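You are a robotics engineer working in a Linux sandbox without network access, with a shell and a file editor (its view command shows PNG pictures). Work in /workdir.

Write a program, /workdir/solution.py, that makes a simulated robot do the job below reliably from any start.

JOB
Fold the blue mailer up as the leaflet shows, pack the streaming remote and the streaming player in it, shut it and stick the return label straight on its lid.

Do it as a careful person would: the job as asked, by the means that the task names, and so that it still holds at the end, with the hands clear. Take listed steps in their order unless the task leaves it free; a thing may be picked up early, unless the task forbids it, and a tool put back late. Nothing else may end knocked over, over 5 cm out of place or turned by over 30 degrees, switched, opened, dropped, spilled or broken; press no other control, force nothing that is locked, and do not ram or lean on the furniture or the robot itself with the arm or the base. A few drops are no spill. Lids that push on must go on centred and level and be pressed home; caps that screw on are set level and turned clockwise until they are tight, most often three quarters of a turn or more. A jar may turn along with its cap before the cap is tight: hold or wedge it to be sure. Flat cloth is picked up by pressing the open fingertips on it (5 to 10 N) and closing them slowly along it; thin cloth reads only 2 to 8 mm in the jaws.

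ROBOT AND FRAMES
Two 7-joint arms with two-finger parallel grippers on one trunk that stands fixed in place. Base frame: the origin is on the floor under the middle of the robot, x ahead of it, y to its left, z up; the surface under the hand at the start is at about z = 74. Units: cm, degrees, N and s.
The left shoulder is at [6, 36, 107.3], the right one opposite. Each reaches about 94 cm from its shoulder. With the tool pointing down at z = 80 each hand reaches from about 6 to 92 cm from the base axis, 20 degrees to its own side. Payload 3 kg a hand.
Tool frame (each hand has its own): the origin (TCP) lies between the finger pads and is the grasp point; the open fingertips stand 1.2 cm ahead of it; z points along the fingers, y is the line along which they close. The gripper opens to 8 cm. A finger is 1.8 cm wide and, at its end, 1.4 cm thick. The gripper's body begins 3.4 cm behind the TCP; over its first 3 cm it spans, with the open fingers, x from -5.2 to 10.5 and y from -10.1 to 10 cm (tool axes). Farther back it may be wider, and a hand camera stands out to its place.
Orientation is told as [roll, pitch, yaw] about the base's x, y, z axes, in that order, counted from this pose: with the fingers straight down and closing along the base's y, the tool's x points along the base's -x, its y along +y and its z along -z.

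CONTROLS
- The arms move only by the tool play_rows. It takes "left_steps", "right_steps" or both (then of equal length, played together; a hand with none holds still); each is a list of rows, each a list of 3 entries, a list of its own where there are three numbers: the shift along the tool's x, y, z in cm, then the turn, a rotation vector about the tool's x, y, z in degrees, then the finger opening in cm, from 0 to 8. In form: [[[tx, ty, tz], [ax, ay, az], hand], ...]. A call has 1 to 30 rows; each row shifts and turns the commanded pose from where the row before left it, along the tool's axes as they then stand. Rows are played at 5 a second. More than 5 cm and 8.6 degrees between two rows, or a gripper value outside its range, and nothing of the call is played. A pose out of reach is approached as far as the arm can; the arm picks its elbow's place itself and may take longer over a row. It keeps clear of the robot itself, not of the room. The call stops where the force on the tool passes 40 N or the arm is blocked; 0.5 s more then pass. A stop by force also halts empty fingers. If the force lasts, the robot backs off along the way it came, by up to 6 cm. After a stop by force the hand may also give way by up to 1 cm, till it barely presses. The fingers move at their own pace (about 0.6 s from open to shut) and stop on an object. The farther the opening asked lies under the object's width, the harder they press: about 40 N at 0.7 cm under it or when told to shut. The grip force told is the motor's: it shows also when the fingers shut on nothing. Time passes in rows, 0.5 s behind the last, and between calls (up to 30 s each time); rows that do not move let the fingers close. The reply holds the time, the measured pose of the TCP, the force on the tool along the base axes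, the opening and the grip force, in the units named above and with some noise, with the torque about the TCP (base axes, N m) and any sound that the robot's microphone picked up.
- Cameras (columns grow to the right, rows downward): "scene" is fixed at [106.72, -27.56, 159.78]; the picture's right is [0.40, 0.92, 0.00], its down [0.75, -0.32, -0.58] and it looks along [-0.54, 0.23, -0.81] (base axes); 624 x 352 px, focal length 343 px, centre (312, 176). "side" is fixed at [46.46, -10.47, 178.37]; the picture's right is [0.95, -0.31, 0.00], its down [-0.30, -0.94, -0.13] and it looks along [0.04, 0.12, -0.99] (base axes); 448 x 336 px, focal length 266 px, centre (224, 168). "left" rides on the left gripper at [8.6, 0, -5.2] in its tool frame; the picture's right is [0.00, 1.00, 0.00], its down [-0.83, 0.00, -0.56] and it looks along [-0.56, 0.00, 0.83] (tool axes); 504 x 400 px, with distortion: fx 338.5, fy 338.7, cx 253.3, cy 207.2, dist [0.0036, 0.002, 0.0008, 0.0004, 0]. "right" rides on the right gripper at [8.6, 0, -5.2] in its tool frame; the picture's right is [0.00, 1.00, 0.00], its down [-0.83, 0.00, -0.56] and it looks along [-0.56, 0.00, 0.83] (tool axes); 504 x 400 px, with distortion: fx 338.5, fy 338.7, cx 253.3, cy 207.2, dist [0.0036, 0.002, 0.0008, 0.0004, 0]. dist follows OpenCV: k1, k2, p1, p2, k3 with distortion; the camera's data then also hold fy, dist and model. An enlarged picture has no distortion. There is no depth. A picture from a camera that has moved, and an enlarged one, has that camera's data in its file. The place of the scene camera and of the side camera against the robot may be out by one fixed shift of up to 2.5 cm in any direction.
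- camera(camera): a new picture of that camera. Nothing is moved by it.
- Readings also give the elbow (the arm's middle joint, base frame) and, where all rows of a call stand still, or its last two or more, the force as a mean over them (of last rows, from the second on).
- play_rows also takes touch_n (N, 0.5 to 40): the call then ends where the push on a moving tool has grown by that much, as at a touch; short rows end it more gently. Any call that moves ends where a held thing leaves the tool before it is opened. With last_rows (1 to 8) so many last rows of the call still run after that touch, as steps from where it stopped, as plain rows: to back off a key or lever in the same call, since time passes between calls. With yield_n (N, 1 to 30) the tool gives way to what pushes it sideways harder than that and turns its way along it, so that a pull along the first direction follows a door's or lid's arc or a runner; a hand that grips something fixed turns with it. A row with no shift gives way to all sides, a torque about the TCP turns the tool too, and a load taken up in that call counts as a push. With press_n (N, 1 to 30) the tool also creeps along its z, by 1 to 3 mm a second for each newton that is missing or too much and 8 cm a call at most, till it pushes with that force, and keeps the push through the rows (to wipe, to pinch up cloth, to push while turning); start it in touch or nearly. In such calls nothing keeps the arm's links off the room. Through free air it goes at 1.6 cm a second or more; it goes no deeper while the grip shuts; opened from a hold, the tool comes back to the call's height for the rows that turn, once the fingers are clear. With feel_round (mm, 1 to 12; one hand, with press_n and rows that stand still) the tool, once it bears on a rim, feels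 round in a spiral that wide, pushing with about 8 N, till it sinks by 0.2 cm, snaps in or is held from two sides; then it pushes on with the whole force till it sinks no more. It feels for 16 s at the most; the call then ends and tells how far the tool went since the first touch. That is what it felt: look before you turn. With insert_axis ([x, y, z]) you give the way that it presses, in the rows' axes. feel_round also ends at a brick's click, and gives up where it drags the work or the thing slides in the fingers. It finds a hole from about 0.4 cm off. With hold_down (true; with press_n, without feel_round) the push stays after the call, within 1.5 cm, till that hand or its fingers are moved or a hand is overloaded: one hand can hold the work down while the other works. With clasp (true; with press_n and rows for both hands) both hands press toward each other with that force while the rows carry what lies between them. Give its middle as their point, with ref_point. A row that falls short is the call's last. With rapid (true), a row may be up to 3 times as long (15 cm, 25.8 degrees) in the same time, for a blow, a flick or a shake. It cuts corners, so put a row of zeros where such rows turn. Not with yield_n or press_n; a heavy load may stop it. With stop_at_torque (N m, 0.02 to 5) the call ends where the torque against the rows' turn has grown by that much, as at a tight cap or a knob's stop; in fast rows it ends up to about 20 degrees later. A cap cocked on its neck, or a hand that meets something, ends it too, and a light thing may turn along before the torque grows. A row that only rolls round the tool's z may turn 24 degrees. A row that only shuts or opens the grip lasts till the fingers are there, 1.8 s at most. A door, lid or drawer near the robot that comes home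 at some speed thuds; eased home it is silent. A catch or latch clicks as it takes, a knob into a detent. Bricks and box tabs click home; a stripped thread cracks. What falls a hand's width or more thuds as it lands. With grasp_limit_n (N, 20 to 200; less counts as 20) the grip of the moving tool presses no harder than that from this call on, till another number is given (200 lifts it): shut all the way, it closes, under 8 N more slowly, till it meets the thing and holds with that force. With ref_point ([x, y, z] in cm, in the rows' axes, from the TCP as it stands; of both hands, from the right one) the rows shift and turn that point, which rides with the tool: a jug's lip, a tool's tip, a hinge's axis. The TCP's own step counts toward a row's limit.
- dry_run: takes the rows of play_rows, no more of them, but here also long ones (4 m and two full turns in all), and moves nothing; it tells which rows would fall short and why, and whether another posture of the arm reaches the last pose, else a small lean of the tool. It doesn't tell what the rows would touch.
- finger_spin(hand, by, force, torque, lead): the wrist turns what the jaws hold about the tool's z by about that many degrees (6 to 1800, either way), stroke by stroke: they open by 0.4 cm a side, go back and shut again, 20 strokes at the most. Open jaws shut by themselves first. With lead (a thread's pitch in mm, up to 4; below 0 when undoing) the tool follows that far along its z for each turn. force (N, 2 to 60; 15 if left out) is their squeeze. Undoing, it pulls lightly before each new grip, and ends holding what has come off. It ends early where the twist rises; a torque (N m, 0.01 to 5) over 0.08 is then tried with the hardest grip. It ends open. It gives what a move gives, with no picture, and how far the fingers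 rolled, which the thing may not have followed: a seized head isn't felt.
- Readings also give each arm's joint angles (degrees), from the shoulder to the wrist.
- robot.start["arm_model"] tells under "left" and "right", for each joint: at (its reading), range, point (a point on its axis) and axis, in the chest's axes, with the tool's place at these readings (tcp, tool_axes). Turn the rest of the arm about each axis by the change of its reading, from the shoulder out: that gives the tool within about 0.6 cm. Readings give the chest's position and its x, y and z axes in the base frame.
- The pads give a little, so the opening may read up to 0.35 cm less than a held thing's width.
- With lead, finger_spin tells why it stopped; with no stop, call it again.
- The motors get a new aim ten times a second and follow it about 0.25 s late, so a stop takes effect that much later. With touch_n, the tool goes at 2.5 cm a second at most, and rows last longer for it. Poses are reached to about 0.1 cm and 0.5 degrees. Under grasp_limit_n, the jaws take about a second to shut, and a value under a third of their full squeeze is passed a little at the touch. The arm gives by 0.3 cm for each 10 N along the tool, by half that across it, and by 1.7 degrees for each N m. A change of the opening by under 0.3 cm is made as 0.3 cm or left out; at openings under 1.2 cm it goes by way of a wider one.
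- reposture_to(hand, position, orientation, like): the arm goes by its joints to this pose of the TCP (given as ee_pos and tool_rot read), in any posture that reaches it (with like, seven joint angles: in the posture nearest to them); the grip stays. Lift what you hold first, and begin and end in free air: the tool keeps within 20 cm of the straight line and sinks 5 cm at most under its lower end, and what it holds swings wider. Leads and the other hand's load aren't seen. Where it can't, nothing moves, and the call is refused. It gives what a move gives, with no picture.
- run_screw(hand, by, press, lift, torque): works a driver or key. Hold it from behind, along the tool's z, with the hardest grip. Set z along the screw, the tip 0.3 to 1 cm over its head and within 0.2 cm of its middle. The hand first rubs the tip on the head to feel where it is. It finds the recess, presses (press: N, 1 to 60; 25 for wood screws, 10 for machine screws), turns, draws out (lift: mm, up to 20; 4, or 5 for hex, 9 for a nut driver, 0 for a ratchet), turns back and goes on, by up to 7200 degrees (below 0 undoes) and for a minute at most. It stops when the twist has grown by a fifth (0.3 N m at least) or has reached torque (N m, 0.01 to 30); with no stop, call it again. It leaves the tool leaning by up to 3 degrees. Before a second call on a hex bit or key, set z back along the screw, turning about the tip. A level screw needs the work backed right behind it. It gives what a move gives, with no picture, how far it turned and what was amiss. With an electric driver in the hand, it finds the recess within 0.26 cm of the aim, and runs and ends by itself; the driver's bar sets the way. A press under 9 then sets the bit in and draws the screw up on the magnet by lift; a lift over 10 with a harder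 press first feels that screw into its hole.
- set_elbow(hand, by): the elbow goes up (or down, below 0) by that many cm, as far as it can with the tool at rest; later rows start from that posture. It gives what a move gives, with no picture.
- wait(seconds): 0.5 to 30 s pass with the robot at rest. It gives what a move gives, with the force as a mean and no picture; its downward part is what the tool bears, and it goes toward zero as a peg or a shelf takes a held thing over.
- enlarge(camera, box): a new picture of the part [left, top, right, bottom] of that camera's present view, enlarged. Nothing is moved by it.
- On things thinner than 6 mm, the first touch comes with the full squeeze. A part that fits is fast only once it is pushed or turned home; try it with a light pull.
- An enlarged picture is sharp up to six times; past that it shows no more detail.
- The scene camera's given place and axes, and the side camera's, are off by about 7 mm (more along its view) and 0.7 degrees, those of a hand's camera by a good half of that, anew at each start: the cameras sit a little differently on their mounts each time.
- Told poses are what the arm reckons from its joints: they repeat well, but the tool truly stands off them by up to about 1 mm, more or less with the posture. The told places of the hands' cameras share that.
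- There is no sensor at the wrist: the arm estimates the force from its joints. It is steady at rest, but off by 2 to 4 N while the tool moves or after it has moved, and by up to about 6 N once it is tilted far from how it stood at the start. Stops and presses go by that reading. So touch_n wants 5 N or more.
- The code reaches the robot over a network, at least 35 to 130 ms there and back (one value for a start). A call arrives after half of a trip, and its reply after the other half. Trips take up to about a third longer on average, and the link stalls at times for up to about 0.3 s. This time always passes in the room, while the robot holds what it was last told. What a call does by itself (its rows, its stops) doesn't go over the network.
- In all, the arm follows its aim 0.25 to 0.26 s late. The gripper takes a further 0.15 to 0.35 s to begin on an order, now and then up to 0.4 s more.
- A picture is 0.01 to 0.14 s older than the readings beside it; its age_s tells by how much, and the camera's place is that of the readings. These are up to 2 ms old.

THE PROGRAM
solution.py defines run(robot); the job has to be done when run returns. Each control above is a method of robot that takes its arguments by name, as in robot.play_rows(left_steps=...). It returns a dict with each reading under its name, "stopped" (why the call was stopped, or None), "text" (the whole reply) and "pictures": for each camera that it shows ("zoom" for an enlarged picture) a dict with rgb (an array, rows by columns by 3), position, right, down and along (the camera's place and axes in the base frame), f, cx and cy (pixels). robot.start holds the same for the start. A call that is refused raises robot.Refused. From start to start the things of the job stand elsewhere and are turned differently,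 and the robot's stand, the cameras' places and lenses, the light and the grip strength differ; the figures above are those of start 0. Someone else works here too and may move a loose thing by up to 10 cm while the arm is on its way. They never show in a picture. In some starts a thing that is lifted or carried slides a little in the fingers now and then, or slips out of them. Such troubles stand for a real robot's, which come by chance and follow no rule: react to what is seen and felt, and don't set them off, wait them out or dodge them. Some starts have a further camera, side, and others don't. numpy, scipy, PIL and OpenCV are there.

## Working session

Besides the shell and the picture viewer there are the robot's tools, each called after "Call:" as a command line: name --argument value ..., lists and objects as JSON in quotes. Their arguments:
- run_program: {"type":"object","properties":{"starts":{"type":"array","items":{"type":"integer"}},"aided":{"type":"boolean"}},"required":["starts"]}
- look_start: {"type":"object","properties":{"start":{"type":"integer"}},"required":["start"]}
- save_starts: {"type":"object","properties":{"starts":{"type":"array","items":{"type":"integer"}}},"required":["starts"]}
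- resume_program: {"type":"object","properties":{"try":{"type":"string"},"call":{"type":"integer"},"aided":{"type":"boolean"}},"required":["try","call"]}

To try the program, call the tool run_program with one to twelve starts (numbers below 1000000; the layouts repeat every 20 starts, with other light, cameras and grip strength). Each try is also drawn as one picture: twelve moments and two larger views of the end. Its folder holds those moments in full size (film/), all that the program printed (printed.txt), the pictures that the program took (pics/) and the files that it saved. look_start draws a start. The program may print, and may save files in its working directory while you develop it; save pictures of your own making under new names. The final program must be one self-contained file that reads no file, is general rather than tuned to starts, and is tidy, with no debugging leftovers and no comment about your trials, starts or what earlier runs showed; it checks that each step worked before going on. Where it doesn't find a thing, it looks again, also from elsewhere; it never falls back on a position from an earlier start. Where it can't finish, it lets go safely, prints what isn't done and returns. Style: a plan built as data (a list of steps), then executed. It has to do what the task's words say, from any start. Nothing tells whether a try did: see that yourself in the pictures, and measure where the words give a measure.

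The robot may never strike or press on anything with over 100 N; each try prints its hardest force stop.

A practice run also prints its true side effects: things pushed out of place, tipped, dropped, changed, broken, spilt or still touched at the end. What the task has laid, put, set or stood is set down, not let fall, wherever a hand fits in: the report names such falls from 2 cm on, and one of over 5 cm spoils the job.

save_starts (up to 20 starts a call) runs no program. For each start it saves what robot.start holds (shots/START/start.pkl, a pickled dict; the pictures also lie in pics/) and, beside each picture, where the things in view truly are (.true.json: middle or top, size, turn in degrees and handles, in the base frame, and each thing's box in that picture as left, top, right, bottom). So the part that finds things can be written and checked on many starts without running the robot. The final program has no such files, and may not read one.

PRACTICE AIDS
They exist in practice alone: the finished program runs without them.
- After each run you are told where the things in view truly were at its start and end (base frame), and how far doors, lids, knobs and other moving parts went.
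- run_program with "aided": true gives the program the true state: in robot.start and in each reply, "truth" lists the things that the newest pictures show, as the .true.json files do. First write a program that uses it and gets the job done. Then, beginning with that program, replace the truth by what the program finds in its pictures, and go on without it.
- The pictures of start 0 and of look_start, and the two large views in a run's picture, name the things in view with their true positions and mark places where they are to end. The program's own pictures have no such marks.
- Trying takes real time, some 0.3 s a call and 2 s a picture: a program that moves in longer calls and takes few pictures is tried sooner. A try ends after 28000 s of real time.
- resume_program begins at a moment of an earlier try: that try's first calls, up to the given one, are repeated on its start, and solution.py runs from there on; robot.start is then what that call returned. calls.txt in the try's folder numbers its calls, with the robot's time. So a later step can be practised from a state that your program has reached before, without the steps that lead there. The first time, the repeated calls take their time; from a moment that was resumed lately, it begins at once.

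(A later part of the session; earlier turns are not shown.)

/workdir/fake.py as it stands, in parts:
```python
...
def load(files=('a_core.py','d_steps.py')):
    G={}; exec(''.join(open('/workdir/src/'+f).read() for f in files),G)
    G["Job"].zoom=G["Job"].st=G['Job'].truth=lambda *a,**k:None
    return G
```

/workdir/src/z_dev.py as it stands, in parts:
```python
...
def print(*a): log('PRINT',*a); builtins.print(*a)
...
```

```bash
cd /workdir && ./lg 9 230; echo; ./lo 084_start12 14 230 | head -60
```

```text
/workdir/runs/084_start12
  STOP@187 crease_front:894 stopped in row 17 (right hand): the force on the tool changed by as much as was asked; the commanded pose now 
== 9 raise the right side wall @265 t596 real516
  look@288 m9/9/9/9 (55.33 2.05 0.3) F=85 B=58 LFE=72 RO=45 RT=-4 RBE=91 | err (0.03 0.05 0.3) RT-5 
== 10 raise the left side wall @288 t654 real649
  look@301 m3 (55.13 0.03 0.3) F=85 B=59 LI=4 LFE=72 RO=43 RBE=91 | err (0.03 0.03 0.3) LI+4 RT-4 
  look@324 m3 (55.22 0.12 2.6) F=85 B=59 LO=36 LT=7 LI=7 RO=43 RBE=91 | err (0.02 0.02 -0.4) LO-4 LT+6 LI+6 
== 11 roll the right inner wall in and lock it @324 t737 real795
  look@337 m4 (55.07 1.94 -0.2) F=84 B=59 LT=5 LBE=89 RO=42 RFE=81 RBE=91 | err (0.07 0.04 -0.2) 
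  look@367 m0 (54.91 1.97 -0.1) F=83 B=80 lid=2 LO=39 RO=83 RT=80 RI=106 RFE=100 RBE=102 | err (0.01 -0.03 -0.1) 
== 12 roll the left inner wall in and lock it @367 t838 real966
  >>@382 latch:998 heard: click, click
  look@393 m36/1 (54.97 1.86 -0.1) F=93 B=84 lid=3 LO=87 LT=85 LI=102 LFE=86 LBE=79 RI=106 RFE=100 RBE=102 | err (-0.03 -0.04 -0.1) LT+5 LBE-11 RT+4 
== 13 fold the left wing in @393 t903 real1064
  look@410 m0 (54.73 2.11 0.2) LW=90 RI=100 | err (0.13 0.01 0.2) LT+7 RT+10 
== 14 fold the right wing in @410 t948 real1128
  look@427 m9/9/9/9 (59.60 2.46 6.4) lid=13 LI=100 LFE=85 LBE=83 RFE=86 RW=153 | err (0.10 0.06 0.4) tuck+4 LT+6 LFE-4 LBE-6 RW+116 
PRINT fold the right wing in: the crease ('wing', -1) stands at 153 degrees
  look@429 m8/9/9/9 (59.76 2.51 6.5) lid=12 LI=100 RW=147 | err (0.26 0.11 0.5) LW+7 RW+110 
== 14 fold the right wing in @429 t993 real1204
  STOP@430 pinch:725 stopped in row 13 (left hand): the force on the tool passed its limit at 40 N (the readings are from after the
  >>@430 pinch:725 heard: click, click
PRINT fold the right wing in: stopped in row 13 (left hand): the force on the tool passed its limit at 40 N (the readings are from after the stop); the commanded pose is now the measured one
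  look@436 m9/9/9/9 (59.81 2.47 6.8) lid=12 tuck=6 RT=88 RW=148 | err (0.11 -0.03 0.8) tuck+5 LT+4 LW+7 RW+111 
== 14 fold the right wing in @436 t1014 real1222
  STOP@437 pinch:725 stopped in row 13 (left hand): the force on the tool passed its limit at 40 N (the readings are from after the
PRINT fold the right wing in: stopped in row 13 (left hand): the force on the tool passed its limit at 40 N (the readings are from after the stop); the commanded pose is now the measured one
  look@443 m8 (59.90 2.53 6.9) lid=14 tuck=5 LFE=86 RT=88 RFE=85 RW=153 | err (0.10 0.03 -0.1) tuck+4 LT+6 LFE-4 RW+117 
== 14 fold the right wing in @443 t1029 real1237
PRINT fold the right wing in: the card is not between the fingers
END @451 real1253

== 14 fold the right wing in @410 t948 real1128
   [hold_down:708 @411] l:[-2.6  6.5  8. ] F[ 0 -1 -1] g6.01 | (57.98 1.77 -3.8) lid=12 LT=80 LW=88
   [hold_down:709 @412] l:[-2.6  6.7  6.4] F[ 1 -1  3] g6.01 | (57.98 1.77 -3.8) lid=12 LT=80 LW=88
   [hold_down:710 @413] l:[-2.6  6.8  6.2] F[-3 -1 25] g6.01 | (57.98 1.77 -3.8) lid=12 LT=80 LW=88
   [fold_wing:1033 @414] r:[  8.  -15.9  10.5] F[ 1  2 -1] g0.00 | (58.00 1.79 -3.6) LT=80 LW=87 RT=76
   [fold_wing:1034 @415] r:[  8.1 -11.8  10.5] F[ 0 -1 -2] g0.00 | (59.40 2.59 5.0) tilt2 LT=80 LW=87 RT=77 RI=102 RW=39
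   [fold_wing:1036 @416] r:[ 1.5 -7.7 10.7] F[0 0 0] g0.00 | (58.43 1.91 -1.6) LT=80 RT=78 RI=101 RW=40
   [fold_wing:1036 @417] r:[ 4.1 -4.6 10.6] F[0 0 0] g0.00 | (59.57 2.51 5.8) lid=10 LT=80 RT=78 RI=102 RW=67
   [fold_wing:1037 @418] r:[  3.6 -14.5  10.6] F[ 0  3 -2] g0.00 | (59.57 2.51 5.8) LT=80 LW=87 RT=77 RI=102 RW=37
   [park:184 @419] r:[  3.7 -14.4  27.9] F[ 1  2 -2] g0.00 | (59.60 2.53 6.0) lid=13 LT=80 LW=87
   [let_up:720 @422] l:[-2.6  6.7  9.2] F[ 0 -2  0] g6.01 | (59.54 2.41 6.4) lid=13 LT=80 LW=87 RT=77
   [park:184 @423] l:[-2.   7.  27.9] F[ 1 -2  0] g6.01 | (59.54 2.41 6.4) lid=13 LT=80 LW=87 RT=77 RW=37
  look@427 m9/9/9/9 (59.60 2.46 6.4) lid=13 LI=100 LFE=85 LBE=83 RFE=86 RW=153 | err (0.10 0.06 0.4) tuck+4 LT+6 LFE-4 LBE-6 RW+116 
PRINT fold the right wing in: the crease ('wing', -1) stands at 153 degrees
  look@429 m8/9/9/9 (59.76 2.51 6.5) lid=12 LI=100 RW=147 | err (0.26 0.11 0.5) LW+7 RW+110 
== 14 fold the right wing in @429 t993 real1204
  STOP@430 pinch:725 stopped in row 13 (left hand): the force on the tool passed its limit at 40 N (the readings are from after the
  >>@430 pinch:725 heard: click, click
   [pinch:725 @430] l:[-5.6  3.1 16.8] F[0 0 2] g4.99 | (59.69 2.47 6.1) lid=14 LT=80 LW=87 RW=37
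PRINT fold the right wing in: stopped in row 13 (left hand): the force on the tool passed its limit at 40 N (the readings are from after the stop); the commanded pose is now the measured one
   [let_go:1282 @431] l:[-5.6  3.  21.8] F[ 1 -1  0] g7.50 | (59.69 2.47 6.1) lid=13 LT=80 LW=87 RW=37
   [park:184 @432] l:[-5.6  3.1 27.6] F[ 0 -1  0] g7.50 | (59.69 2.47 6.1) lid=13 LT=80 LW=87 RW=37
  look@436 m9/9/9/9 (59.81 2.47 6.8) lid=12 tuck=6 RT=88 RW=148 | err (0.11 -0.03 0.8) tuck+5 LT+4 LW+7 RW+111 
== 14 fold the right wing in @436 t1014 real1222
  STOP@437 pinch:725 stopped in row 13 (left hand): the force on the tool passed its limit at 40 N (the readings are from after the
   [pinch:725 @437] l:[-5.2  3.  16.7] F[0 1 3] g4.99 | (59.78 2.48 6.6) tilt1 lid=15 LT=80 LW=87 RW=36
PRINT fold the right wing in: stopped in row 13 (left hand): the force on the tool passed its limit at 40 N (the readings are from after the stop); the commanded pose is now the measured one
   [let_go:1282 @438] l:[-5.3  3.  21.7] F[2 0 2] g7.50 | (59.78 2.48 6.6) lid=14 LT=80 LW=87 RW=36
   [park:184 @439] l:[-5.2  3.  27.3] F[2 1 0] g7.50 | (59.78 2.48 6.6) lid=14 LT=80 LW=87 RW=36
  look@443 m8 (59.90 2.53 6.9) lid=14 tuck=5 LFE=86 RT=88 RFE=85 RW=153 | err (0.10 0.03 -0.1) tuck+4 LT+6 LFE-4 RW+117 
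== 14 fold the right wing in @443 t1029 real1237
   [pinch:725 @444] l:[-5.5  3.1  8.4] F[1 1 0] g4.99 | (69.33 4.42 12.5) lid=13 tuck=58 LT=80 LW=87 RT=94
   [pinch:726 @445] l:[-5.4  3.1  4. ] F[ 1 -1  0] g4.99 | (69.33 4.42 12.5) tuck=58 LT=80 LW=87 RT=94 RI=86
   [pinch:727 @446] l:[-5.4  3.1  3.9] F[ 1 -1  0] g1.21 | (69.33 4.42 12.5) tuck=58 LT=80 LW=87 RT=94 RI=86
   [pinch:728 @447] l:[-5.4  3.1  3.9] F[ 1 -1  0] g0.00 | (69.33 4.42 12.5) tuck=58 LT=80 LW=87 RT=94 RI=86
PRINT fold the right wing in: the card is not between the fingers
   [let_go:1282 @448] l:[-5.5  3.1  8.9] F[ 0 -1  0] g2.51 | (69.33 4.42 12.5) lid=13 tuck=58 LT=80 LW=87 RT=94
   [park:184 @449] l:[-5.4  3.1 27.4] F[1 0 1] g2.51 | (69.33 4.42 12.5) lid=13 tuck=58 LT=80 LW=87 RT=94 RW=35
PRINT Not done: fold the right wing in; fold the tuck flap in; pack the remote; pack the player; bring the lid over; tuck the lid in; press the lid home; lay the label on the lid; press the label on
END @451 real1253
```

```bash
cd /workdir && ./lo 084_start12 11 250; ./lo 084_start12 12 250; ./lo 084_start12 13 250
```

```text
== 11 roll the right inner wall in and lock it @324 t737 real795
   [pinch:725 @325] l:[-6.3  3.2  8.3] F[0 0 0] g4.99 | (55.20 0.14 2.5) F=84 LO=40 RO=40
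   [pinch:726 @326] l:[-5.8  3.1  3.9] F[1 0 1] g4.99 | (55.20 0.14 2.5) F=84 LO=40 RO=40
   [pinch:727 @327] l:[-5.7  3.1  4. ] F[1 0 1] g1.21 | (55.20 0.14 2.5) F=84 LO=40 RO=40
   [pinch:728 @328] l:[-5.7  3.1  4. ] F[1 0 2] g0.29 | (55.30 0.14 2.5) F=84 LO=40 RO=40
   [pinch_front:744 @329] l:[-5.7  3.1  4. ] F[ 1 -1  1] g0.29 | (55.28 0.14 2.7) F=84 LO=39 RO=40
   [slide:790 @330] l:[-5.7  5.2  4. ] F[1 0 0] g0.29 | (55.08 2.00 0.2) F=84 LO=39 RO=40
   [unpinch:734 @331] l:[-5.8  3.1  4. ] F[ 0  0 -1] g4.99 | (55.02 1.94 -0.4) F=84 LO=39 RO=40
   [unpinch:735 @332] l:[-6.2  3.1  8.9] F[ 1 -2  0] g4.99 | (55.02 1.94 -0.4) F=84 LO=39 RO=40
   [park:184 @333] l:[-6.1  3.1 27.9] F[ 0  1 -1] g4.99 | (55.00 1.94 -0.6) F=84 LO=39
  look@337 m4 (55.07 1.94 -0.2) F=84 B=59 LT=5 LBE=89 RO=42 RFE=81 RBE=91 | err (0.07 0.04 -0.2) 
   [pinch:725 @338] l:[14.9  7.1 21. ] F[ 2 -1  2] g7.99 | (55.01 1.94 -0.5) LO=39
   [pinch:726 @339] l:[13.6  5.4 17.7] F[ 3 -1  2] g7.99 | (55.01 1.94 -0.5) LO=39
   [pinch:727 @340] l:[13.6  5.4 17.7] F[ 3 -1  2] g1.19 | (55.01 1.94 -0.5) LO=39
   [pinch:728 @341] l:[13.6  5.4 17.7] F[ 3 -1  3] g0.29 | (55.12 1.90 -0.4) LO=39
   [roll_inner:980 @342] r:[ -1.4 -25.    8.5] F[ 2  2 -1] g5.17 | (55.20 1.87 0.1) RO=40
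   [roll_inner:981 @343] r:[ -1.4 -12.1   9.4] F[ 1  0 -3] g5.15 | (55.00 1.98 -0.6) tilt2 F=80 RO=90 RT=6 RI=5 RFE=90 RBE=90
   [roll_inner:982 @344] r:[-1.4 -7.9  6.8] F[ 0 -1  0] g5.17 | (55.11 2.18 -0.8) F=79 RO=94 RT=49 RI=12 RFE=110 RBE=101
   [roll_inner:984 @345] l:[ 0.4  5.6 18.7] F[3 2 3] g0.29 r:[-1.4 -7.4  5.1] F[0 1 0] g4.66 | (54.81 2.03 0.6) F=80 B=91 lid=17 tuck=8 RO=90 RT=78 RI=20 RFE=98 RBE=90 RW=-4
   [roll_inner:985 @346] r:[-1.3 -7.9  3.6] F[ 0 -1  5] g3.39 | (55.00 1.93 0.2) F=80 B=91 lid=18 tuck=7 RO=90 RT=74 RI=62 RFE=95 RBE=90
   [lock_right:1007 @347] l:[ 5.7  5.5 19.5] F[3 0 2] g0.29 | (55.00 1.96 -0.6) F=81 B=84 RO=90 RT=75 RI=63 RFE=95 RBE=90
   [latch:995 @348] r:[-1.5 -8.3  2. ] F[0 1 2] g2.22 | (55.00 2.13 -0.6) F=82 B=84 RO=89 RT=78 RI=86 RFE=91 RBE=89
   [latch:998 @349] r:[-1.4 -8.6  2. ] F[-1 -1  3] g1.74 | (55.00 2.06 -0.6) F=82 B=84 RO=90 RT=76 RI=94 RFE=90 RBE=89
   [latch:998 @350] r:[-1.5 -8.8  2.1] F[-1  3  1] g1.08 | (54.91 2.11 -0.0) F=82 B=84 RO=90 RT=70 RI=110 RFE=90 RBE=90
   [latch:998 @351] r:[-1.5 -8.9  2. ] F[0 6 3] g1.19 | (54.80 1.96 0.2) F=82 B=84 RO=90 RT=68 RI=112 RFE=90 RBE=90
   [latch:998 @352] r:[-1.6 -9.   2. ] F[2 5 1] g1.32 | (54.71 1.83 0.6) F=82 B=84 RO=90 RT=66 RI=114 RFE=90 RBE=90
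   [latch:998 @353] r:[-1.5 -9.   2. ] F[2 3 3] g1.12 | (54.81 1.91 -0.0) F=82 B=84 RO=90 RT=72 RI=108 RFE=90 RBE=90
   [latch:998 @354] r:[-1.5 -9.1  2. ] F[0 1 5] g0.95 | (54.91 1.91 -0.0) F=83 B=84 RO=90 RT=77 RI=103 RFE=90 RBE=90
   [lock_right:1009 @355] l:[10.8  5.4 18.6] F[ 1 -3  7] g0.29 | (55.00 1.93 -0.6) F=83 B=82 lid=-14 tuck=4 RO=90 RT=77 RI=103 RFE=90 RBE=90
   [unpinch:734 @356] l:[10.8  5.4 18.6] F[ 2 -1  2] g5.04 | (55.00 1.93 -0.6) F=83 B=83 lid=-4 RO=90 RT=77 RI=103 RFE=90 RBE=90
   [unpinch:735 @357] l:[11.9  7.5 22.7] F[ 3 -1  2] g5.04 | (54.92 1.96 -0.3) F=83 B=83 lid=-2 RO=90 RT=77 RI=103 RFE=90 RBE=90
   [park:184 @358] l:[12.   7.5 27.9] F[ 3 -1  2] g5.04 | (54.92 1.96 -0.3) F=83 B=83 lid=-2 RO=90 RT=77 RI=103 RFE=90 RBE=90
   [unpinch:734 @361] r:[-1.5 -9.   2. ] F[ 0  1 -2] g3.54 | (54.92 1.96 -0.3) F=83 B=83 lid=-2 RO=90 RT=77 RI=102 RFE=89 RBE=89
   [unpinch:735 @362] r:[-2.3 -8.9  7.8] F[ 0  1 -1] g3.54 | (54.92 1.96 -0.3) F=83 B=83 lid=-2 RO=90 RT=77 RI=102 RFE=89 RBE=89
   [park:184 @363] r:[-2.3 -9.  28. ] F[-1  1 -2] g3.54 | (54.92 1.96 -0.3) F=83 B=83 lid=-2 RO=90 RT=77 RI=102 RFE=89 RBE=89
  look@367 m0 (54.91 1.97 -0.1) F=83 B=80 lid=2 LO=39 RO=83 RT=80 RI=106 RFE=100 RBE=102 | err (0.01 -0.03 -0.1) 
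== 12 roll the left inner wall in and lock it @367 t838 real966
   [hold_down:708 @368] r:[-3.5 -8.8  8.2] F[1 1 0] g0.00 | (54.92 1.96 -0.3) F=83 B=83 RT=77 RI=102
   [hold_down:709 @369] r:[-3.4 -8.9  6.8] F[-1  2  4] g0.00 | (54.92 1.96 -0.3) F=83 B=83 RT=77 RI=102
   [hold_down:710 @370] r:[-3.4 -8.8  6.7] F[-3  2 15] g0.00 | (54.92 1.96 -0.3) F=83 B=83 RT=77 RI=102
   [roll_inner:980 @371] l:[-1.4 24.8  8.5] F[ 2 -2  0] g5.21 | (54.92 1.96 -0.3) F=83 B=83 RT=77 RI=102
   [roll_inner:981 @372] l:[-1.4 12.1  9.5] F[2 0 2] g5.19 | (54.97 1.97 -0.3) tilt1 LO=90 LT=5 LI=4 LFE=90 LBE=90 RT=77 RI=102
   [roll_inner:982 @373] l:[-1.4  7.9  6.9] F[ 2 -2  4] g5.24 | (54.97 1.97 -0.3) LO=90 LT=54 LI=12 LFE=90 LBE=90 RT=77 RI=102
   [roll_inner:984 @374] l:[-1.4  7.3  5.2] F[1 1 4] g4.66 | (54.98 1.97 -0.3) F=83 LO=90 LT=80 LI=13 LFE=90 LBE=90 RT=77 RI=102
   [roll_inner:985 @375] l:[-1.5  7.8  3.7] F[1 0 5] g3.45 | (54.98 1.97 -0.3) F=84 LO=90 LT=88 LI=43 LFE=90 LBE=90 RT=77 RI=102
   [latch:995 @376] l:[-1.5  8.2  2. ] F[ 2 -2  2] g2.20 | (54.98 1.79 -0.3) F=84 LO=90 LT=89 LI=74 LFE=89 LBE=89 RT=77 RI=102
   [latch:998 @377] l:[-1.6  8.5  2.1] F[1 0 4] g1.72 | (54.98 1.79 -0.3) F=84 LO=89 LT=78 LI=92 LFE=89 LBE=89 RT=77 RI=102
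   [latch:998 @378] l:[-1.6  8.7  2.2] F[-1 -2  4] g1.25 | (55.00 1.80 -0.0) F=84 LO=90 LT=70 LI=105 LFE=89 LBE=89 RT=77 RI=102
   [latch:998 @379] l:[-1.6  8.8  2.1] F[ 2 -4  3] g1.23 | (54.90 2.00 0.0) F=84 LO=90 LT=70 LI=110 LFE=90 LBE=90 RT=77 RI=102
   [latch:998 @380] l:[-1.6  8.8  2.1] F[ 2 -5  2] g1.36 | (54.90 2.03 0.0) F=84 LO=90 LT=68 LI=112 LFE=90 LBE=90 RT=77 RI=102
   [latch:998 @381] l:[-1.6  8.9  2.1] F[1 1 1] g1.12 | (54.90 2.03 0.0) F=84 LO=90 LT=78 LI=102 LFE=89 LBE=89 RT=77 RI=102
  >>@382 latch:998 heard: click, click
   [latch:998 @382] l:[-1.5  9.   2. ] F[1 3 0] g0.95 | (54.90 2.00 0.0) F=86 LO=90 LT=80 LI=100 LFE=90 LBE=90 RT=77 RI=102
   [let_up:720 @383] r:[-3.4 -8.9 10. ] F[ 0  2 -2] g0.00 | (55.00 1.90 -0.0) LO=90 LT=81 LI=100 LFE=90 LBE=90 RT=77 RI=102
   [park:184 @384] r:[-3.3 -8.8 27.8] F[ 0  2 -4] g0.00 | (55.01 1.89 0.0) LO=90 LT=81 LI=100 LFE=90 LBE=90 RI=102
   [unpinch:734 @387] l:[-1.6  9.   2. ] F[ 2 -1  0] g3.54 | (55.01 1.89 0.0) LO=90 LT=80 LI=99 LFE=90 LBE=90 RI=102
   [unpinch:735 @388] l:[-2.4  9.   7.9] F[1 0 0] g3.54 | (55.01 1.89 0.0) LO=90 LT=80 LI=99 LFE=90 LBE=90 RT=77
   [park:184 @389] l:[-2.5  9.1 28. ] F[ 1 -1  0] g3.54 | (55.01 1.89 0.0) LO=90 LT=80 LI=99 LFE=90 LBE=90
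  look@393 m36/1 (54.97 1.86 -0.1) F=93 B=84 lid=3 LO=87 LT=85 LI=102 LFE=86 LBE=79 RI=106 RFE=100 RBE=102 | err (-0.03 -0.04 -0.1) LT+5 LBE-11 RT+4 
== 13 fold the left wing in @393 t903 real1064
   [hold_down:708 @394] r:[-2.4 -6.7  7.7] F[1 2 0] g5.90 | (55.01 1.91 -0.0) LT=80 RT=77 RI=102
   [hold_down:709 @395] r:[-2.6 -6.7  6.8] F[0 1 8] g5.90 | (55.01 1.91 -0.0) LT=80 RT=77 RI=102
   [hold_down:710 @396] r:[-2.5 -6.7  6.7] F[-1 -2 25] g6.05 | (55.01 1.91 -0.0) tilt1 LT=80 RT=77 RI=102
   [fold_wing:1033 @397] l:[ 7.7 15.8 10.7] F[ 1 -3  2] g0.00 | (55.01 1.91 -0.0) LT=80 RT=77 RI=102
   [fold_wing:1034 @398] l:[ 7.8 11.9 10.7] F[3 2 5] g0.00 | (55.28 1.70 -2.2) tilt1 LT=80 LW=4 RT=77 RI=102
   [fold_wing:1036 @399] l:[ 1.2  7.7 10.3] F[1 0 2] g0.00 | (55.00 1.91 -0.7) tilt1 LT=80 LW=107 RT=77 RI=102
   [fold_wing:1036 @400] l:[ 3.8  4.5 10.4] F[ 1 -2  1] g0.00 | (55.01 1.92 -0.7) LT=80 LW=167 RT=77 RI=102
   [fold_wing:1037 @401] l:[ 3.3 14.5 10.5] F[ 2 -3  0] g0.00 | (55.03 1.90 -0.9) tilt1 LT=80 LW=87 RT=77 RI=102
   [park:184 @402] l:[ 3.5 14.4 27.7] F[ 2 -4  2] g0.00 | (55.01 1.91 -0.8) tilt1 LT=80 RT=77 RI=102
   [let_up:720 @405] r:[-2.7 -6.6  9.4] F[ 0  2 -2] g6.12 | (54.62 2.11 0.3) LW=87 RT=76 RI=103
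   [park:184 @406] r:[-2.8 -6.3 28. ] F[ 1  2 -2] g6.12 | (54.61 2.12 0.5) LT=80 LW=87 RT=76 RI=103
  look@410 m0 (54.73 2.11 0.2) LW=90 RI=100 | err (0.13 0.01 0.2) LT+7 RT+10 
```

```bash
cd /workdir && ls; ls runs | tail -20; grep -l "wing" *.py old/* 2>/dev/null | head -30
```

```text
__pycache__
e.py
e1.py
ed.py
f1.py
f2.py
f3
fake.py
fp.py
geo.py
jl.py
k1.py
k2.py
k3.py
k4.py
kin.py
lg
lg2
lib0.py
lo
mk
mk.sh
mont.py
ov.py
ov2.py
pics
rect.py
runs
s1.py
s2.py
s3.py
shots
sil.py
solution.py
src
src_old_aided
src_pre_rewrite
start0
t.py
truth.py
v
v1.py
v2.py
v3.py
w.py
w1.py
w2.py
w3.py
073_start12
074_start12
075_start12
076_start0
076_start10
076_start17
076_start6
077_start12
078_start12
079_start12
079_start17
079_start3
079_start6
080_start17
080_start6
081_start6
082_start6
083_start12
083_start17
084_start12
lib0.py
s2.py
s3.py
solution.py
```

```bash
cd /workdir && cat fp.py; ls runs/084_start12 runs/084_start12/film | head -40
```

```text
"offline: run the plan through the arm model for each layout; footprints, gaps, reach"
from fake import *
from truth import truth
import sys,io,contextlib
from multiprocessing import Pool
G={}; exec(''.join(open('/workdir/src/'+f).read() for f in ('a_core.py','b_eyes.py','c_things.py','d_steps.py','e_pack.py','f_plan.py')),G); globals().update(G)
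EDGE={0:40.5,1:30.5,2:30.5,3:40.5,4:40.5,5:40.5,6:45.5,7:40.5,8:40.5,9:35.5,10:25.5,11:30.5,12:35.5,13:35.5,14:40.5,15:40.5,16:30.5,17:25.5,18:40.5,19:45.5}
def box(x,y,z,n=3): return np.stack(np.meshgrid(np.linspace(*x,n),np.linspace(*y,5),np.linspace(*z,n)),-1).reshape(-1,3)
BODY=np.vstack([box((-1.9,1.9),(-10,10),(-4.6,-6)),box((-3.1,3.1),(-10.4,10.4),(-6,-11.5)),box((-5.2,0),(-2.5,2.5),(-5.4,-10)),box((8,11),(-2.2,2.2),(-6.3,-10))])
class F2(Fake):
    def play_rows(s,**kw):
        H=[h for h in s.q if h+'_steps' in kw]
        for k in range(len(kw[H[0]+'_steps'])):
            r=Fake.play_rows(s,**{h+'_steps':kw[h+'_steps'][k:k+1] for h in H})
            for h in H:
                g=s.g[h]/2; P=np.vstack([BODY,box((-.9,.9),(g,g+1.4),(0,-4.6),2),box((-.9,.9),(-g,-g-1.4),(0,-4.6),2)])@s.R[h].T+s.p[h]+1.2*s.R[h][:,2]
                C=kin.caps(h,s.q[h])[6:13]; 
                for d in ((0,0,-1),(0,.7,-.7),(0,-.7,-.7),(.7,0,-.7)): P=np.vstack([P,(C+kin.RAD[6:13,None,None]*np.array(d)).reshape(-1,3)])
                s.pts.setdefault(s.tag,[]).append(np.c_[P,s.J.box.local(P)][P[:,2]<74+11])
        return r
    def reposture_to(s,hand,position,orientation,like):
        h=hand; m=-SIDE[h]; s.p[h]=np.array(position); s.R[h]=Rot.from_euler('xyz',orientation,degrees=True).as_matrix()@D; l=like
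        s.q[h],_=kin.ik(h,s.p[h]+1.2*s.R[h][:,2],s.R[h],np.radians([m*l[0],l[1],m*l[2],-l[3],m*l[4],180-l[5],45+m*l[6]]),200); return s.reply()
class J2(Job):
    def look(s,changed=()): s.state={**s.state,**s.shape,**dict(changed)}
    def view(s,h): pass
    def check_lid_edge(s): pass
    def carry(s,slab,path,**o): s.arms.move('left',path,**o)
    def pinch(s,*a):
        try: Job.pinch(s,*a)
        except Trouble: pass
    def latch(s,k):
        try: Job.latch(s,k)
        except Trouble: pass
    def bring(s,r):
        t=s.robot.tag; s.robot.tag='bring '+('flat' if s.state['front']<35 else 'up'); Job.bring(s,r); s.robot.tag=t
def one(i):
    T=truth(i); m=T['blue mailer']; f=F2(); f.pts={}; J=f.J=J2(f); J.edge=EDGE[i]
    st={**J.shape,'x':m['centre'][0],'y':m['centre'][1],'yaw':m['yaw']+90}; J.state=st
    P={k:Frame((*T[n]['centre'][:2],z),wrap(T[n]['yaw']+90,0,180)) for k,n,z in ((REMOTE,'streaming remote',74),(PLAYER,'streaming player',74),(LABEL,'return label',81.5))}
    G['find_slab']=lambda v,slab,near,w: P[slab] if w>20 or slab is LABEL and near[2]>81 else Frame(near,(J.place.get(slab) or P[slab]).yaw*(w>10))
    G['find_blank']=lambda v:st; G['find_edge']=lambda v,m,d:EDGE[i] if d[0] else 62.5; G['Fit']=type('F',(),dict(__init__=lambda *a:None,refine=lambda *a:(st,0),misfit=lambda *a:0))
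    pos=[]
    for k,step in enumerate(PLAN):
        f.tag='%02d %s'%(k,step.act.__name__+str(step.args[0] if step.args and step.act.__name__!='pack' else ''))[:16]; attempt(J,step); pos.append(J.box.o[1].round(1))
    o=io.StringIO(); fd=P[LABEL].sub((2.9,0,0),0); foot={}
    with contextlib.redirect_stdout(o):
        print('layout',i,'edge',J.edge,'y',*pos[3:]); f.report(len(sys.argv)!=2)
        for t,a in f.pts.items():
            a=np.vstack(a)
            if not len(a): continue
            lo=a[a[:,2]<74+8.2]; q=np.abs(fd.local(lo[:,:3]))[:,:2]-(7.7,6); d=q.max(1).min() if len(lo) else 99
            b=a[a[:,2]<74+10]; db=np.maximum(J.edge+30.5-b[:,0],38-b[:,1]).min() if len(b) else 99
            dl=(J.edge+43+(a[:,2]-74)*.8-a[:,0]).min()
            if (d<1 and 'label' not in t) or db<1 or dl<1: print('   ',t,'feeder %.1f basket %.1f leaflet %.1f'%(d,db,dl))
            if len(sys.argv)==2 and len(lo): print('   fp',t,'right(z<8.2) %.1f at u %.0f  left(z<10) %.1f at u %.0f  left(z<2) %.1f'%(-lo[:,4].min(),lo[lo[:,4].argmin(),3],b[:,4].max(),b[b[:,4].argmax(),3],np.r_[a[a[:,2]<76][:,4],0].max()))
    return o.getvalue()
if __name__=='__main__': print(*Pool(2).map(one,[int(a) for a in sys.argv[1:]] or range(20)),sep='')
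runs/084_start12:
calls.pkl
calls.txt
film
film.png
log.txt
loud.txt
pics
printed.txt
shots.pkl
snap.pkl
solution.py

runs/084_start12/film:
00_0s.png
01_42s.png
02_84s.png
03_128s.png
04_181s.png
05_258s.png
06_321s.png
07_454s.png
08_634s.png
09_785s.png
10_919s.png
11_1049s.png
```

```bash
cd /workdir && ls src_old_aided src_pre_rewrite; grep -n -A28 "def fold_wing\|def wing" src_pre_rewrite/*.py | head -80; grep -n "CORNER\|corner" src_pre_rewrite/*.py src_old_aided/* | head
```

```text
src_old_aided:
a_core.py
b_eyes.py
c_things.py
d_steps.py
old_d1.txt
y_dbg.py
y_run.py
z_dev.py

src_pre_rewrite:
a_core.py
b_eyes.py
c_things.py
d_steps.py
old_d1.txt
y_dbg.py
y_run.py
z_dev.py
src_pre_rewrite/d_steps.py:354:    def fold_wing(self, s):
src_pre_rewrite/d_steps.py-355-        """Turn the lid's wing in with the shut fingers, pushing near the lid's hinge."""
src_pre_rewrite/d_steps.py-356-        lid = rot(Y, -self.angle['lid'])
src_pre_rewrite/d_steps.py-357-
src_pre_rewrite/d_steps.py-358-        def pose(angle, radius, yaw, off=0.0):
src_pre_rewrite/d_steps.py-359-            (c, n), R = cs(angle), rot(Z, yaw) @ ori(-90, 55, 90)
src_pre_rewrite/d_steps.py-360-            normal = vec(c, n, 0)
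src_pre_rewrite/d_steps.py-361-            off += 0.15 + np.abs(normal @ R[:, :2]) @ (FINGER, 1.4)
src_pre_rewrite/d_steps.py-362-            return self.on_side(s, vec(BACK, 8.2, 6.06) + lid @ (vec(-n, c, 0) * radius + off * normal + 4.5 * Z), lid @ R, 0.0)
src_pre_rewrite/d_steps.py-363-
src_pre_rewrite/d_steps.py-364-        arms, h = self.arms, HAND[s]
src_pre_rewrite/d_steps.py-365-        knots = (0, 3.4, 0), (60, 3.9, 10), (100, 3.9, 15), (140, 3.7, 25), (185, 3.5, 30)
src_pre_rewrite/d_steps.py-366-        arms.travel(h, pose(0, 7.5, 0, 1.0), self.clear)
src_pre_rewrite/d_steps.py-367-        arms.move(h, [pose(0, 3.4, 0, 1.0)], step=1.0); self.st('at')
src_pre_rewrite/d_steps.py-368-        for a, b in zip(knots, knots[1:]):
src_pre_rewrite/d_steps.py-369-            arms.move(h, [pose(*r) for r in through(a, b, pitch=(4, 1, 5))]); self.st(b[0]); self.truth()
src_pre_rewrite/d_steps.py-370-        arms.move(h, [pose(*r) for r in through((185, 3.5, 30, 0), (100, 3.9, 15, 0), (70, 3.9, 10, 0.5), (70, 3.9, 10, 4), pitch=(8, 1, 5, 1))])
src_pre_rewrite/d_steps.py-371-
src_pre_rewrite/d_steps.py-372-    def crease_tuck(self, s):
src_pre_rewrite/d_steps.py-373-        """Fold the tuck flap in while the same grip bends the lid back, out of the way."""
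src_pre_rewrite/d_steps.py-374-        arms, h = self.arms, HAND[s]
src_pre_rewrite/d_steps.py-375-        self.pinch_tuck(s, (3.0, 1.0, 0)); self.st('pinched'); self.truth()
src_pre_rewrite/d_steps.py-376-        for chain in ((88, -15, 30), (88, -40, 60), (88, -70, 90), (88, -100, 117)):
src_pre_rewrite/d_steps.py-377-            arms.move(h, self.bend_lid(*chain), rest=1); self.st(chain); self.truth()
src_pre_rewrite/d_steps.py-378-        self.zoom(c=(8,0,5))
src_pre_rewrite/d_steps.py-379-        arms.move(h, self.bend_lid(88, -60, 62), rest=1); self.st('back'); self.truth()
src_pre_rewrite/d_steps.py-380-        self.unpinch()
src_pre_rewrite/d_steps.py-381-
src_pre_rewrite/d_steps.py-382-    # ------------------------------------------------------------ packing
src_pre_rewrite/b_eyes.py:115:        """Points along the silhouette (as weights on the corners), their normals, and where the picture has its edge."""
src_pre_rewrite/b_eyes.py:125:        rows, corners = np.array(rows).reshape(-1, 5), np.vstack(outlines)
src_pre_rewrite/b_eyes.py:127:        points = corners[a] * (1 - f) + corners[b] * f
src_pre_rewrite/b_eyes.py:154:                corners = view.project(np.vstack(self.shape(s, view.place)))
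src_pre_rewrite/b_eyes.py:155:                out.append(np.sum((corners[a] * (1 - f) + corners[b] * f - target) * normal, axis=1))
src_pre_rewrite/c_things.py:72:    """A flat, square-cornered thing; its x runs along its length."""
src_pre_rewrite/c_things.py:77:    def corners(self, margin=0.0):
src_pre_rewrite/c_things.py:81:        foot = Frame((state['x'], state['y'], state['z']), state['yaw']).point(self.corners())
src_pre_rewrite/c_things.py:123:        inner, gap, outer = (cover((2 * half + 1,) * 2, [(slab.corners(m) @ rot(Z, yaw).T)[:, 1::-1] / PITCH + half]) for m in (-0.2, 0.6, 1.8))
src_pre_rewrite/d_steps.py:7:CORNER = vec(-2.6, 6.6, 6.35), ori(-50, 30, 140), 6.0       # a fingertip each on the front and the side wall
```

```bash
cd /workdir && cat fake.py kin.py geo.py | head -220
```

```text
"plays rows through the offline arm model; reports reach, joint margins, arm gap, table clearance"
import numpy as np, kin
from scipy.spatial.transform import Rotation as Rot
D=np.diag([-1.,1,-1])
class Fake:
    Refused=RuntimeError
    def __init__(s,verbose=True):
        s.q={};s.p={};s.R={};s.g={}; s.tag=''; s.stats={}; s.verbose=verbose
        for h,y in (('left',44),('right',-44)):
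            s.q[h],_=kin.reach(h,np.array([46,y,104.]),D,0); s.p[h]=np.array([46,y,105.2]); s.R[h]=D; s.g[h]=8.
        s.start=s.reply()
    def reply(s):
        r={'stopped':None,'text':'','t':0}
        for h in s.q:
            r[h+'_ee_pos']=s.p[h].copy(); r[h+'_tool_rot']=Rot.from_matrix(s.R[h]@D).as_euler('xyz',degrees=True); r[h+'_gripper_width']=s.g[h]; r[h+'_contact_force']=np.zeros(3); r[h+'_joint angles']=np.degrees(s.q[h])
        return r
    def play_rows(s,**kw):
        H=[h for h in s.q if h+'_steps' in kw]
        for k in range(len(kw[H[0]+'_steps'])):
            st=s.stats.setdefault(s.tag,dict(gap=(99,''),err=0,margin=(99,''),own=99,low=(99,'')))
            for h in H:
                t,a,g=kw[h+'_steps'][k]; assert np.linalg.norm(t)<=5 and np.linalg.norm(a)<=8.6 and 0<=g<=8,(t,a,g)
                s.p[h]=s.p[h]+s.R[h]@t; s.R[h]=s.R[h]@Rot.from_rotvec(a,degrees=True).as_matrix(); s.g[h]=g
                s.q[h],e=kin.ik(h,s.p[h]+1.2*s.R[h][:,2],s.R[h],s.q[h],4)
                F=kin.fk(h,s.q[h])[-1]; e=np.linalg.norm(F[:3,3]-s.p[h]-1.2*s.R[h][:,2])+np.degrees(Rot.from_matrix(F[:3,:3].T@s.R[h]).magnitude())/5
                m=kin.margin(s.q[h],h); st['err']=max(st['err'],e); st['margin']=min(st['margin'],(m[0],h[0]+str(m[1]))); st['own']=min(st['own'],kin.own(h,s.q[h]))
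                z=kin.caps(h,s.q[h])[3:,:,2].min(1)-kin.RAD[3:]-74; st['low']=min(st['low'],(z.min(),kin.NAMES[3+z.argmin()]))
            st['gap']=min(st['gap'],kin.gap(s.q['left'],s.q['right']))
        return s.reply()
    def reposture_to(s,hand,position,orientation,like):
        h=hand; s.p[h]=np.array(position); s.R[h]=Rot.from_euler('xyz',orientation,degrees=True).as_matrix()@D
        x,y,z,w=Rot.from_matrix(s.R[h]@D).as_quat(); m=-105*(1 if h=='left' else -1); yaw=(np.degrees(2*np.arctan2(z,w))-m+180)%360-180+m
        s.q[h],_=kin.reach(h,s.p[h]+1.2*s.R[h][:,2],s.R[h],yaw); return s.reply()
    def wait(s,**k): return s.reply()
    def report(s,only_bad=False):
        for t,a in s.stats.items():
            bad=a["gap"][0]<4 or a['err']>.3 or a['margin'][0]<4 or a['own']<3
            if bad or not only_bad: print(f"{'!!' if bad else '  '}{t:16s} gap{a['gap'][0]:5.1f} {a['gap'][1]:12s} err{a['err']:4.1f} margin{a['margin'][0]:4.0f} {a['margin'][1]} own{a['own']:4.0f} low{a['low'][0]:5.1f} {a['low'][1]}")
        s.stats={}
def load(files=('a_core.py','d_steps.py')):
    G={}; exec(''.join(open('/workdir/src/'+f).read() for f in files),G)
    G["Job"].zoom=G["Job"].st=G['Job'].truth=lambda *a,**k:None
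    return G
"offline Panda model: reach and arm-to-arm clearance"
import numpy as np
from scipy.spatial.transform import Rotation as Rot
DH=[(0,33.3,0),(0,0,-90),(0,31.6,90),(8.25,0,90),(-8.25,38.4,-90),(0,0,90),(8.8,0,90)]
LO=np.radians([-164,-99,-164,-174,-164,1,-164]); HI=np.radians([164,99,164,-6,164,213,164])
LIM={'right':(LO,HI),'left':(LO+np.radians([0]*6+[90]),HI+np.radians([0]*6+[90]))}
BASE={'left':np.array([6,36,74.]),'right':np.array([6,-36,74.])}
HOME=np.radians([0,-10,0,-140,0,130,45])
def fk(h,q):
    T=np.eye(4); T[:3,3]=BASE[h]; out=[]
    for (a,d,al),t in zip(DH,q):
        ca,sa=np.cos(np.radians(al)),np.sin(np.radians(al)); c,s=np.cos(t),np.sin(t)
        T=T@np.array([[c,-s,0,a],[s*ca,c*ca,-sa,-d*sa],[s*sa,c*sa,ca,d*ca],[0,0,0,1]]); out.append(T)
    E=np.eye(4); E[:3,:3]=Rot.from_euler('z',135,degrees=True).as_matrix(); E[2,3]=21.9
    return out+[T@E]          # last frame: fingertip
def ik(h,p,R,q,it=60):
    q=q.copy(); LO,HI=LIM[h]
    for _ in range(it):
        F=fk(h,q); e=np.r_[p-F[-1][:3,3],20*Rot.from_matrix(R@F[-1][:3,:3].T).as_rotvec()]
        J=np.array([np.r_[np.cross(T[:3,2],F[-1][:3,3]-T[:3,3]),20*T[:3,2]] for T in F[:7]]).T
        Ji=J.T@np.linalg.inv(J@J.T+1.0*np.eye(6)); n=np.linalg.norm(e)
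        mid=(HOME-q)*np.array([.3,.3,1,.3,.6,.3,.05])
        lim=np.maximum(0,LO+.25-q)-np.maximum(0,q-HI+.25)
        dq=Ji@(e*min(1,6/max(n,1e-9)))+(np.eye(7)-Ji@J)@(.15*mid+.8*lim)
        q=np.clip(q+dq,LO,HI)
        if n<.02 and np.abs(dq).max()<2e-3: break
    return q,n
CAPS=[(0,(0,0,-33.3),(0,0,-5),7),(1,(0,0,-6),(0,0,6),6.5),(2,(0,0,-22),(0,0,-7),6.5),(2,(0,0,-7),(8.25,4,0),6),(3,(0,0,-6),(0,0,6),6.5),(3,(0,0,4),(-8.25,8,0),6),(4,(0,0,-31),(0,0,-21),6),
 (4,(0,6,-20),(0,9,-6),3.5),(4,(0,6,0),(0,8,0),5),(5,(0,0,-1),(0,0,1),5),(5,(8.8,-1,0),(8.8,4,0),4.6),(6,(0,0,5),(0,0,7),4.5),(6,(0,0,8),(4.5,4.5,8),2.5),
 (7,(0,-7.5,-9),(0,7.5,-9),3),(7,(0,-8,-6.7),(0,8,-6.7),2.2),(7,(9.3,0,-8.2),(3,0,-11),1.8),(7,(-3.6,0,-7),(-3.6,0,-9),2)]
NAMES='base sh up up2 elb elb2 fore fore2 bulge w5 w6 w7 knob hand1 hand2 cam box'.split()
def caps(h,q):
    F=fk(h,q); t=np.linspace(0,1,6)[:,None]
    return np.array([(np.array(a)*(1-t)+np.array(b)*t)@F[i][:3,:3].T+F[i][:3,3] for i,a,b,r in CAPS])
RAD=np.array([c[3] for c in CAPS])
def gap(ql,qr):
    A,B=caps('left',ql),caps('right',qr)
    D=np.linalg.norm(A[:,None,:,None]-B[None,:,None,:],axis=-1).min((2,3))-RAD[:,None]-RAD[None]
    i,j=np.unravel_index(D.argmin(),D.shape); return D[i,j],NAMES[i]+'/'+NAMES[j]
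def own(h,q):
    A=caps(h,q); D=np.linalg.norm(A[:2,None,:,None]-A[None,8:,None,:],axis=-1).min((2,3))-RAD[:2,None]-RAD[None,8:]
    return D.min()
def margin(q,h):
    LO,HI=LIM[h]
    m=np.degrees(np.minimum(q-LO,HI-q)); return m.min(),m.argmin()+1
def reach(h,p,R,yaw):
    "from home, by way of an upright hand with this yaw"
    LO,HI=LIM[h]; q=HOME.copy(); q[6]=np.clip(np.radians(45-yaw)+np.arctan2(p[1]-BASE[h][1],p[0]-6),LO[6],HI[6]); q[0]=np.arctan2(p[1]-BASE[h][1],p[0]-6)
    return ik(h,p,R,q,200)
if __name__=='__main__':
    print(fk('left',np.radians([1.93,-14.77,-2.42,-145.77,-.82,131,45]))[-1].round(2))
    print(fk('right',np.radians([21.1,-6.2,5.4,-130.4,.7,124.2,71]))[-1].round(2))
from truth import *
import numpy as np, collections
acc=collections.defaultdict(list)
for i in range(20):
    T=truth(i); c=np.array(T['blue mailer']['centre'][:2])
    ax=[ (t['axis'],n) for n,t in T.items() if 'axis' in t]
    # refine yaw with pivots
    a=np.radians(T['blue mailer']['yaw']+90)
    ang=[]
    for n,t in T.items():
        if 'centre' in t and ('inner wall' in n or 'wall top' in n):
            d=np.array(t['centre'][:2])-c; ang.append(np.arctan2(-d[0],d[1]) if 'left' in n else np.arctan2(d[0],-d[1]))
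    if ang: a=np.mean(ang)
    M=np.array([[np.cos(a),np.sin(a)],[-np.sin(a),np.cos(a)]])
    for n,t in T.items():
        if 'axis' in t:
            acc[n].append(np.r_[M@(np.array(t['pivot'][:2])-c),M@(np.array(t['centre'][:2])-c),M@(np.array(t.get('handles',[[np.nan]*2])[0][:2])-c)])
for n in sorted(acc): print(n,len(acc[n]),np.mean(acc[n],0).round(2))
```

```bash
cd /workdir && for d in runs/*; do c=$(grep -h -i "click" $d/log.txt $d/printed.txt 2>/dev/null | wc -l); [ $c -gt 0 ] && echo "$d $c"; done; grep -i -B3 -A2 "click" runs/05*/log.txt runs/06*/log.txt runs/07*/log.txt 2>/dev/null | cut -c1-260 | head -70
```

```text
runs/059_start12 1
runs/060_start12 1
runs/061_start12 1
runs/084_start12 2
runs/059_start12/log.txt-   grip 25.1
runs/059_start12/log.txt-[lean12 #14] l:[ 0.76  5.44 18.87] F[-0.4 -2.1  4. ] g0.29 r:[-1.72 -8.91  1.97] F[1.3 4.2 1.9] g1.19
runs/059_start12/log.txt-   grip 26.1
runs/059_start12/log.txt:  >> heard: click, click
runs/059_start12/log.txt-[lean0 #15] l:[ 0.81  5.52 18.84] F[-0.3  1.5  3.1] g0.29 r:[-1.68 -8.95  1.94] F[ 1.6 -2.3  6.5] g0.95
runs/059_start12/log.txt-   grip 25.7
--
runs/060_start12/log.txt-[6 #8] l:[ 5.95  5.49 19.66] F[1.5 0.2 4. ] g0.29 r:[-1.68 -8.46  1.91] F[-1.  -2.3  0.5] g1.94
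runs/060_start12/log.txt-[12 #9] l:[ 5.96  5.49 19.68] F[0.7 0.9 5.6] g0.29 r:[-1.75 -8.6   1.97] F[-0.6 -0.8  0.8] g1.54
runs/060_start12/log.txt-[16 #10] l:[ 5.94  5.46 19.7 ] F[1.4 0.5 6.2] g0.29 r:[-1.75 -8.73  1.94] F[-1.5  1.5  2. ] g1.32
runs/060_start12/log.txt:  >> heard: click, click
runs/060_start12/log.txt-[8 #11] l:[ 5.88  5.41 19.68] F[ 1.5 -1.1  5.1] g0.29 r:[-1.72 -8.91  1.9 ] F[-1.8  1.   5.3] g1.06
runs/060_start12/log.txt-[0 #12] l:[ 5.91  5.44 19.63] F[0.3 0.9 3.6] g0.29 r:[-1.68 -9.    1.9 ] F[-0.1  0.7  8. ] g0.95
--
runs/061_start12/log.txt-[6 #5] l:[-1.62  8.54  1.95] F[ 1.8 -2.7  1.7] g1.61 r:[-3.37 -8.92  6.73] F[ 0.2  1.1 14.1] g0.00
runs/061_start12/log.txt-[12 #6] l:[-1.69  8.84  1.96] F[-1.6 -3.   4.6] g1.25 r:[-3.36 -8.88  6.72] F[ 0.3  2.7 15.7] g0.00
runs/061_start12/log.txt-[16 #7] l:[-1.72  8.81  1.95] F[ 2.7 -7.1  1. ] g1.36 r:[-3.36 -8.86  6.72] F[ 0.   3.  15.8] g0.00
runs/061_start12/log.txt:  >> heard: click, click
runs/061_start12/log.txt-[8 #8] l:[-1.68  8.92  1.88] F[-0.7 -3.4  0.4] g1.12 r:[-3.36 -8.87  6.72] F[ 0.4  3.1 15.6] g0.00
runs/061_start12/log.txt-[0 #9] l:[-1.62  9.03  1.89] F[-0.9  0.3  2.8] g0.95 r:[-3.36 -8.86  6.71] F[ 0.3  2.8 15.6] g0.00
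```

```bash
cd /workdir && python3 - <<'E'
import pickle,json
C=pickle.load(open('runs/084_start12/calls.pkl','rb'))
for n in (354,382,430):
    k,kw,o=C[n]; print(n,o['text'][-400:].replace('\n',' | ')[-200:], [x for x in o.keys()][-6:])
    tr=o['truth']; tr=tr['things'] if isinstance(tr,dict) else tr
    for t in tr:
        if any(w in t['name'] for w in ('wall top','inner wall')): print('  ',t)
E
```

```text
354 21.29, -16.9, 128.89] | right joints allow a turn about the tool's z of: [130.0, -290.0] | chest position: [-0.0, -0.01, 107.3] | chest axes: [[1.0, 0.0, 0.0001], [0.0, 1.0, 0.0], [-0.0001, 0.0, 1.0]] ['right_joint angles', 'right_elbow', "right joints allow a turn about the tool's z of", 'chest position', 'chest axes', 'truth']
   {'name': 'blue mailer right inner wall', 'centre': [54.9, -6.8, 77.3], 'handles': [[54.9, -6.8, 75.2]], 'moves': 'turns', 'axis': [-1.0, 0.0, 0.0], 'pivot': [54.9, -6.8, 80.2], 'now': 103.3, 'shut_open': [90.0, 0.0]}
   {'name': 'blue mailer right wall top', 'centre': [54.9, -7.1, 80.1], 'moves': 'turns', 'axis': [-1.0, 0.0, 0.0], 'pivot': [54.9, -7.4, 80.1], 'now': 77.0, 'shut_open': [90.0, 0.0]}
382 t joints allow a turn about the tool's z of: [280.0, -130.0] | chest position: [-0.02, 0.0, 107.3] | chest axes: [[1.0, 0.0, 0.0003], [0.0, 1.0, -0.0001], [-0.0003, 0.0001, 1.0]] | heard: click, click ['right_elbow', "left joints allow a turn about the tool's z of", 'chest position', 'chest axes', 'heard', 'truth']
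   {'name': 'blue mailer left inner wall', 'centre': [54.9, 10.7, 77.3], 'handles': [[54.9, 10.7, 75.2]], 'moves': 'turns', 'axis': [1.0, 0.0, 0.0], 'pivot': [54.9, 10.6, 80.2], 'now': 99.9, 'shut_open': [90.0, 0.0]}
   {'name': 'blue mailer left wall top', 'centre': [54.9, 10.9, 80.1], 'moves': 'turns', 'axis': [1.0, 0.0, 0.0], 'pivot': [54.9, 11.3, 80.1], 'now': 80.5, 'shut_open': [90.0, 0.0]}
   {'name': 'blue mailer right wall top', 'centre': [54.9, -7.0, 80.1], 'moves': 'turns', 'axis': [-1.0, 0.0, 0.0], 'pivot': [54.9, -7.4, 80.0], 'now': 77.0, 'shut_open': [90.0, 0.0]}
   {'name': 'blue mailer right inner wall', 'centre': [54.9, -6.6, 77.3], 'handles': [[54.9, -6.6, 75.2]], 'moves': 'turns', 'axis': [-1.0, 0.0, 0.0], 'pivot': [54.9, -6.7, 80.2], 'now': 102.1, 'shut_open': [90.0, 0.0]}
430  stops so far: 1, the hardest at 40 N | stopped in row 13 (left hand): the force on the tool passed its limit at 40 N (the readings are from after the stop); the commanded pose is now the measured one ['chest position', 'chest axes', 'heard', 'stops so far', 'stopped in row 13 (left hand)', 'truth']
   {'name': 'blue mailer left wall top', 'centre': [58.7, 11.4, 80.1], 'moves': 'turns', 'axis': [0.99, 0.11, 0.0], 'pivot': [58.7, 11.8, 80.1], 'now': 80.3, 'shut_open': [90.0, 0.0]}
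   {'name': 'blue mailer left inner wall', 'centre': [58.7, 11.1, 77.3], 'handles': [[58.7, 11.0, 75.1]], 'moves': 'turns', 'axis': [0.99, 0.11, 0.0], 'pivot': [58.7, 11.1, 80.2], 'now': 98.9, 'shut_open': [90.0, 0.0]}
   {'name': 'blue mailer right wall top', 'centre': [60.7, -6.5, 80.1], 'moves': 'turns', 'axis': [-0.99, -0.11, 0.0], 'pivot': [60.8, -6.8, 80.1], 'now': 83.3, 'shut_open': [90.0, 0.0]}
```

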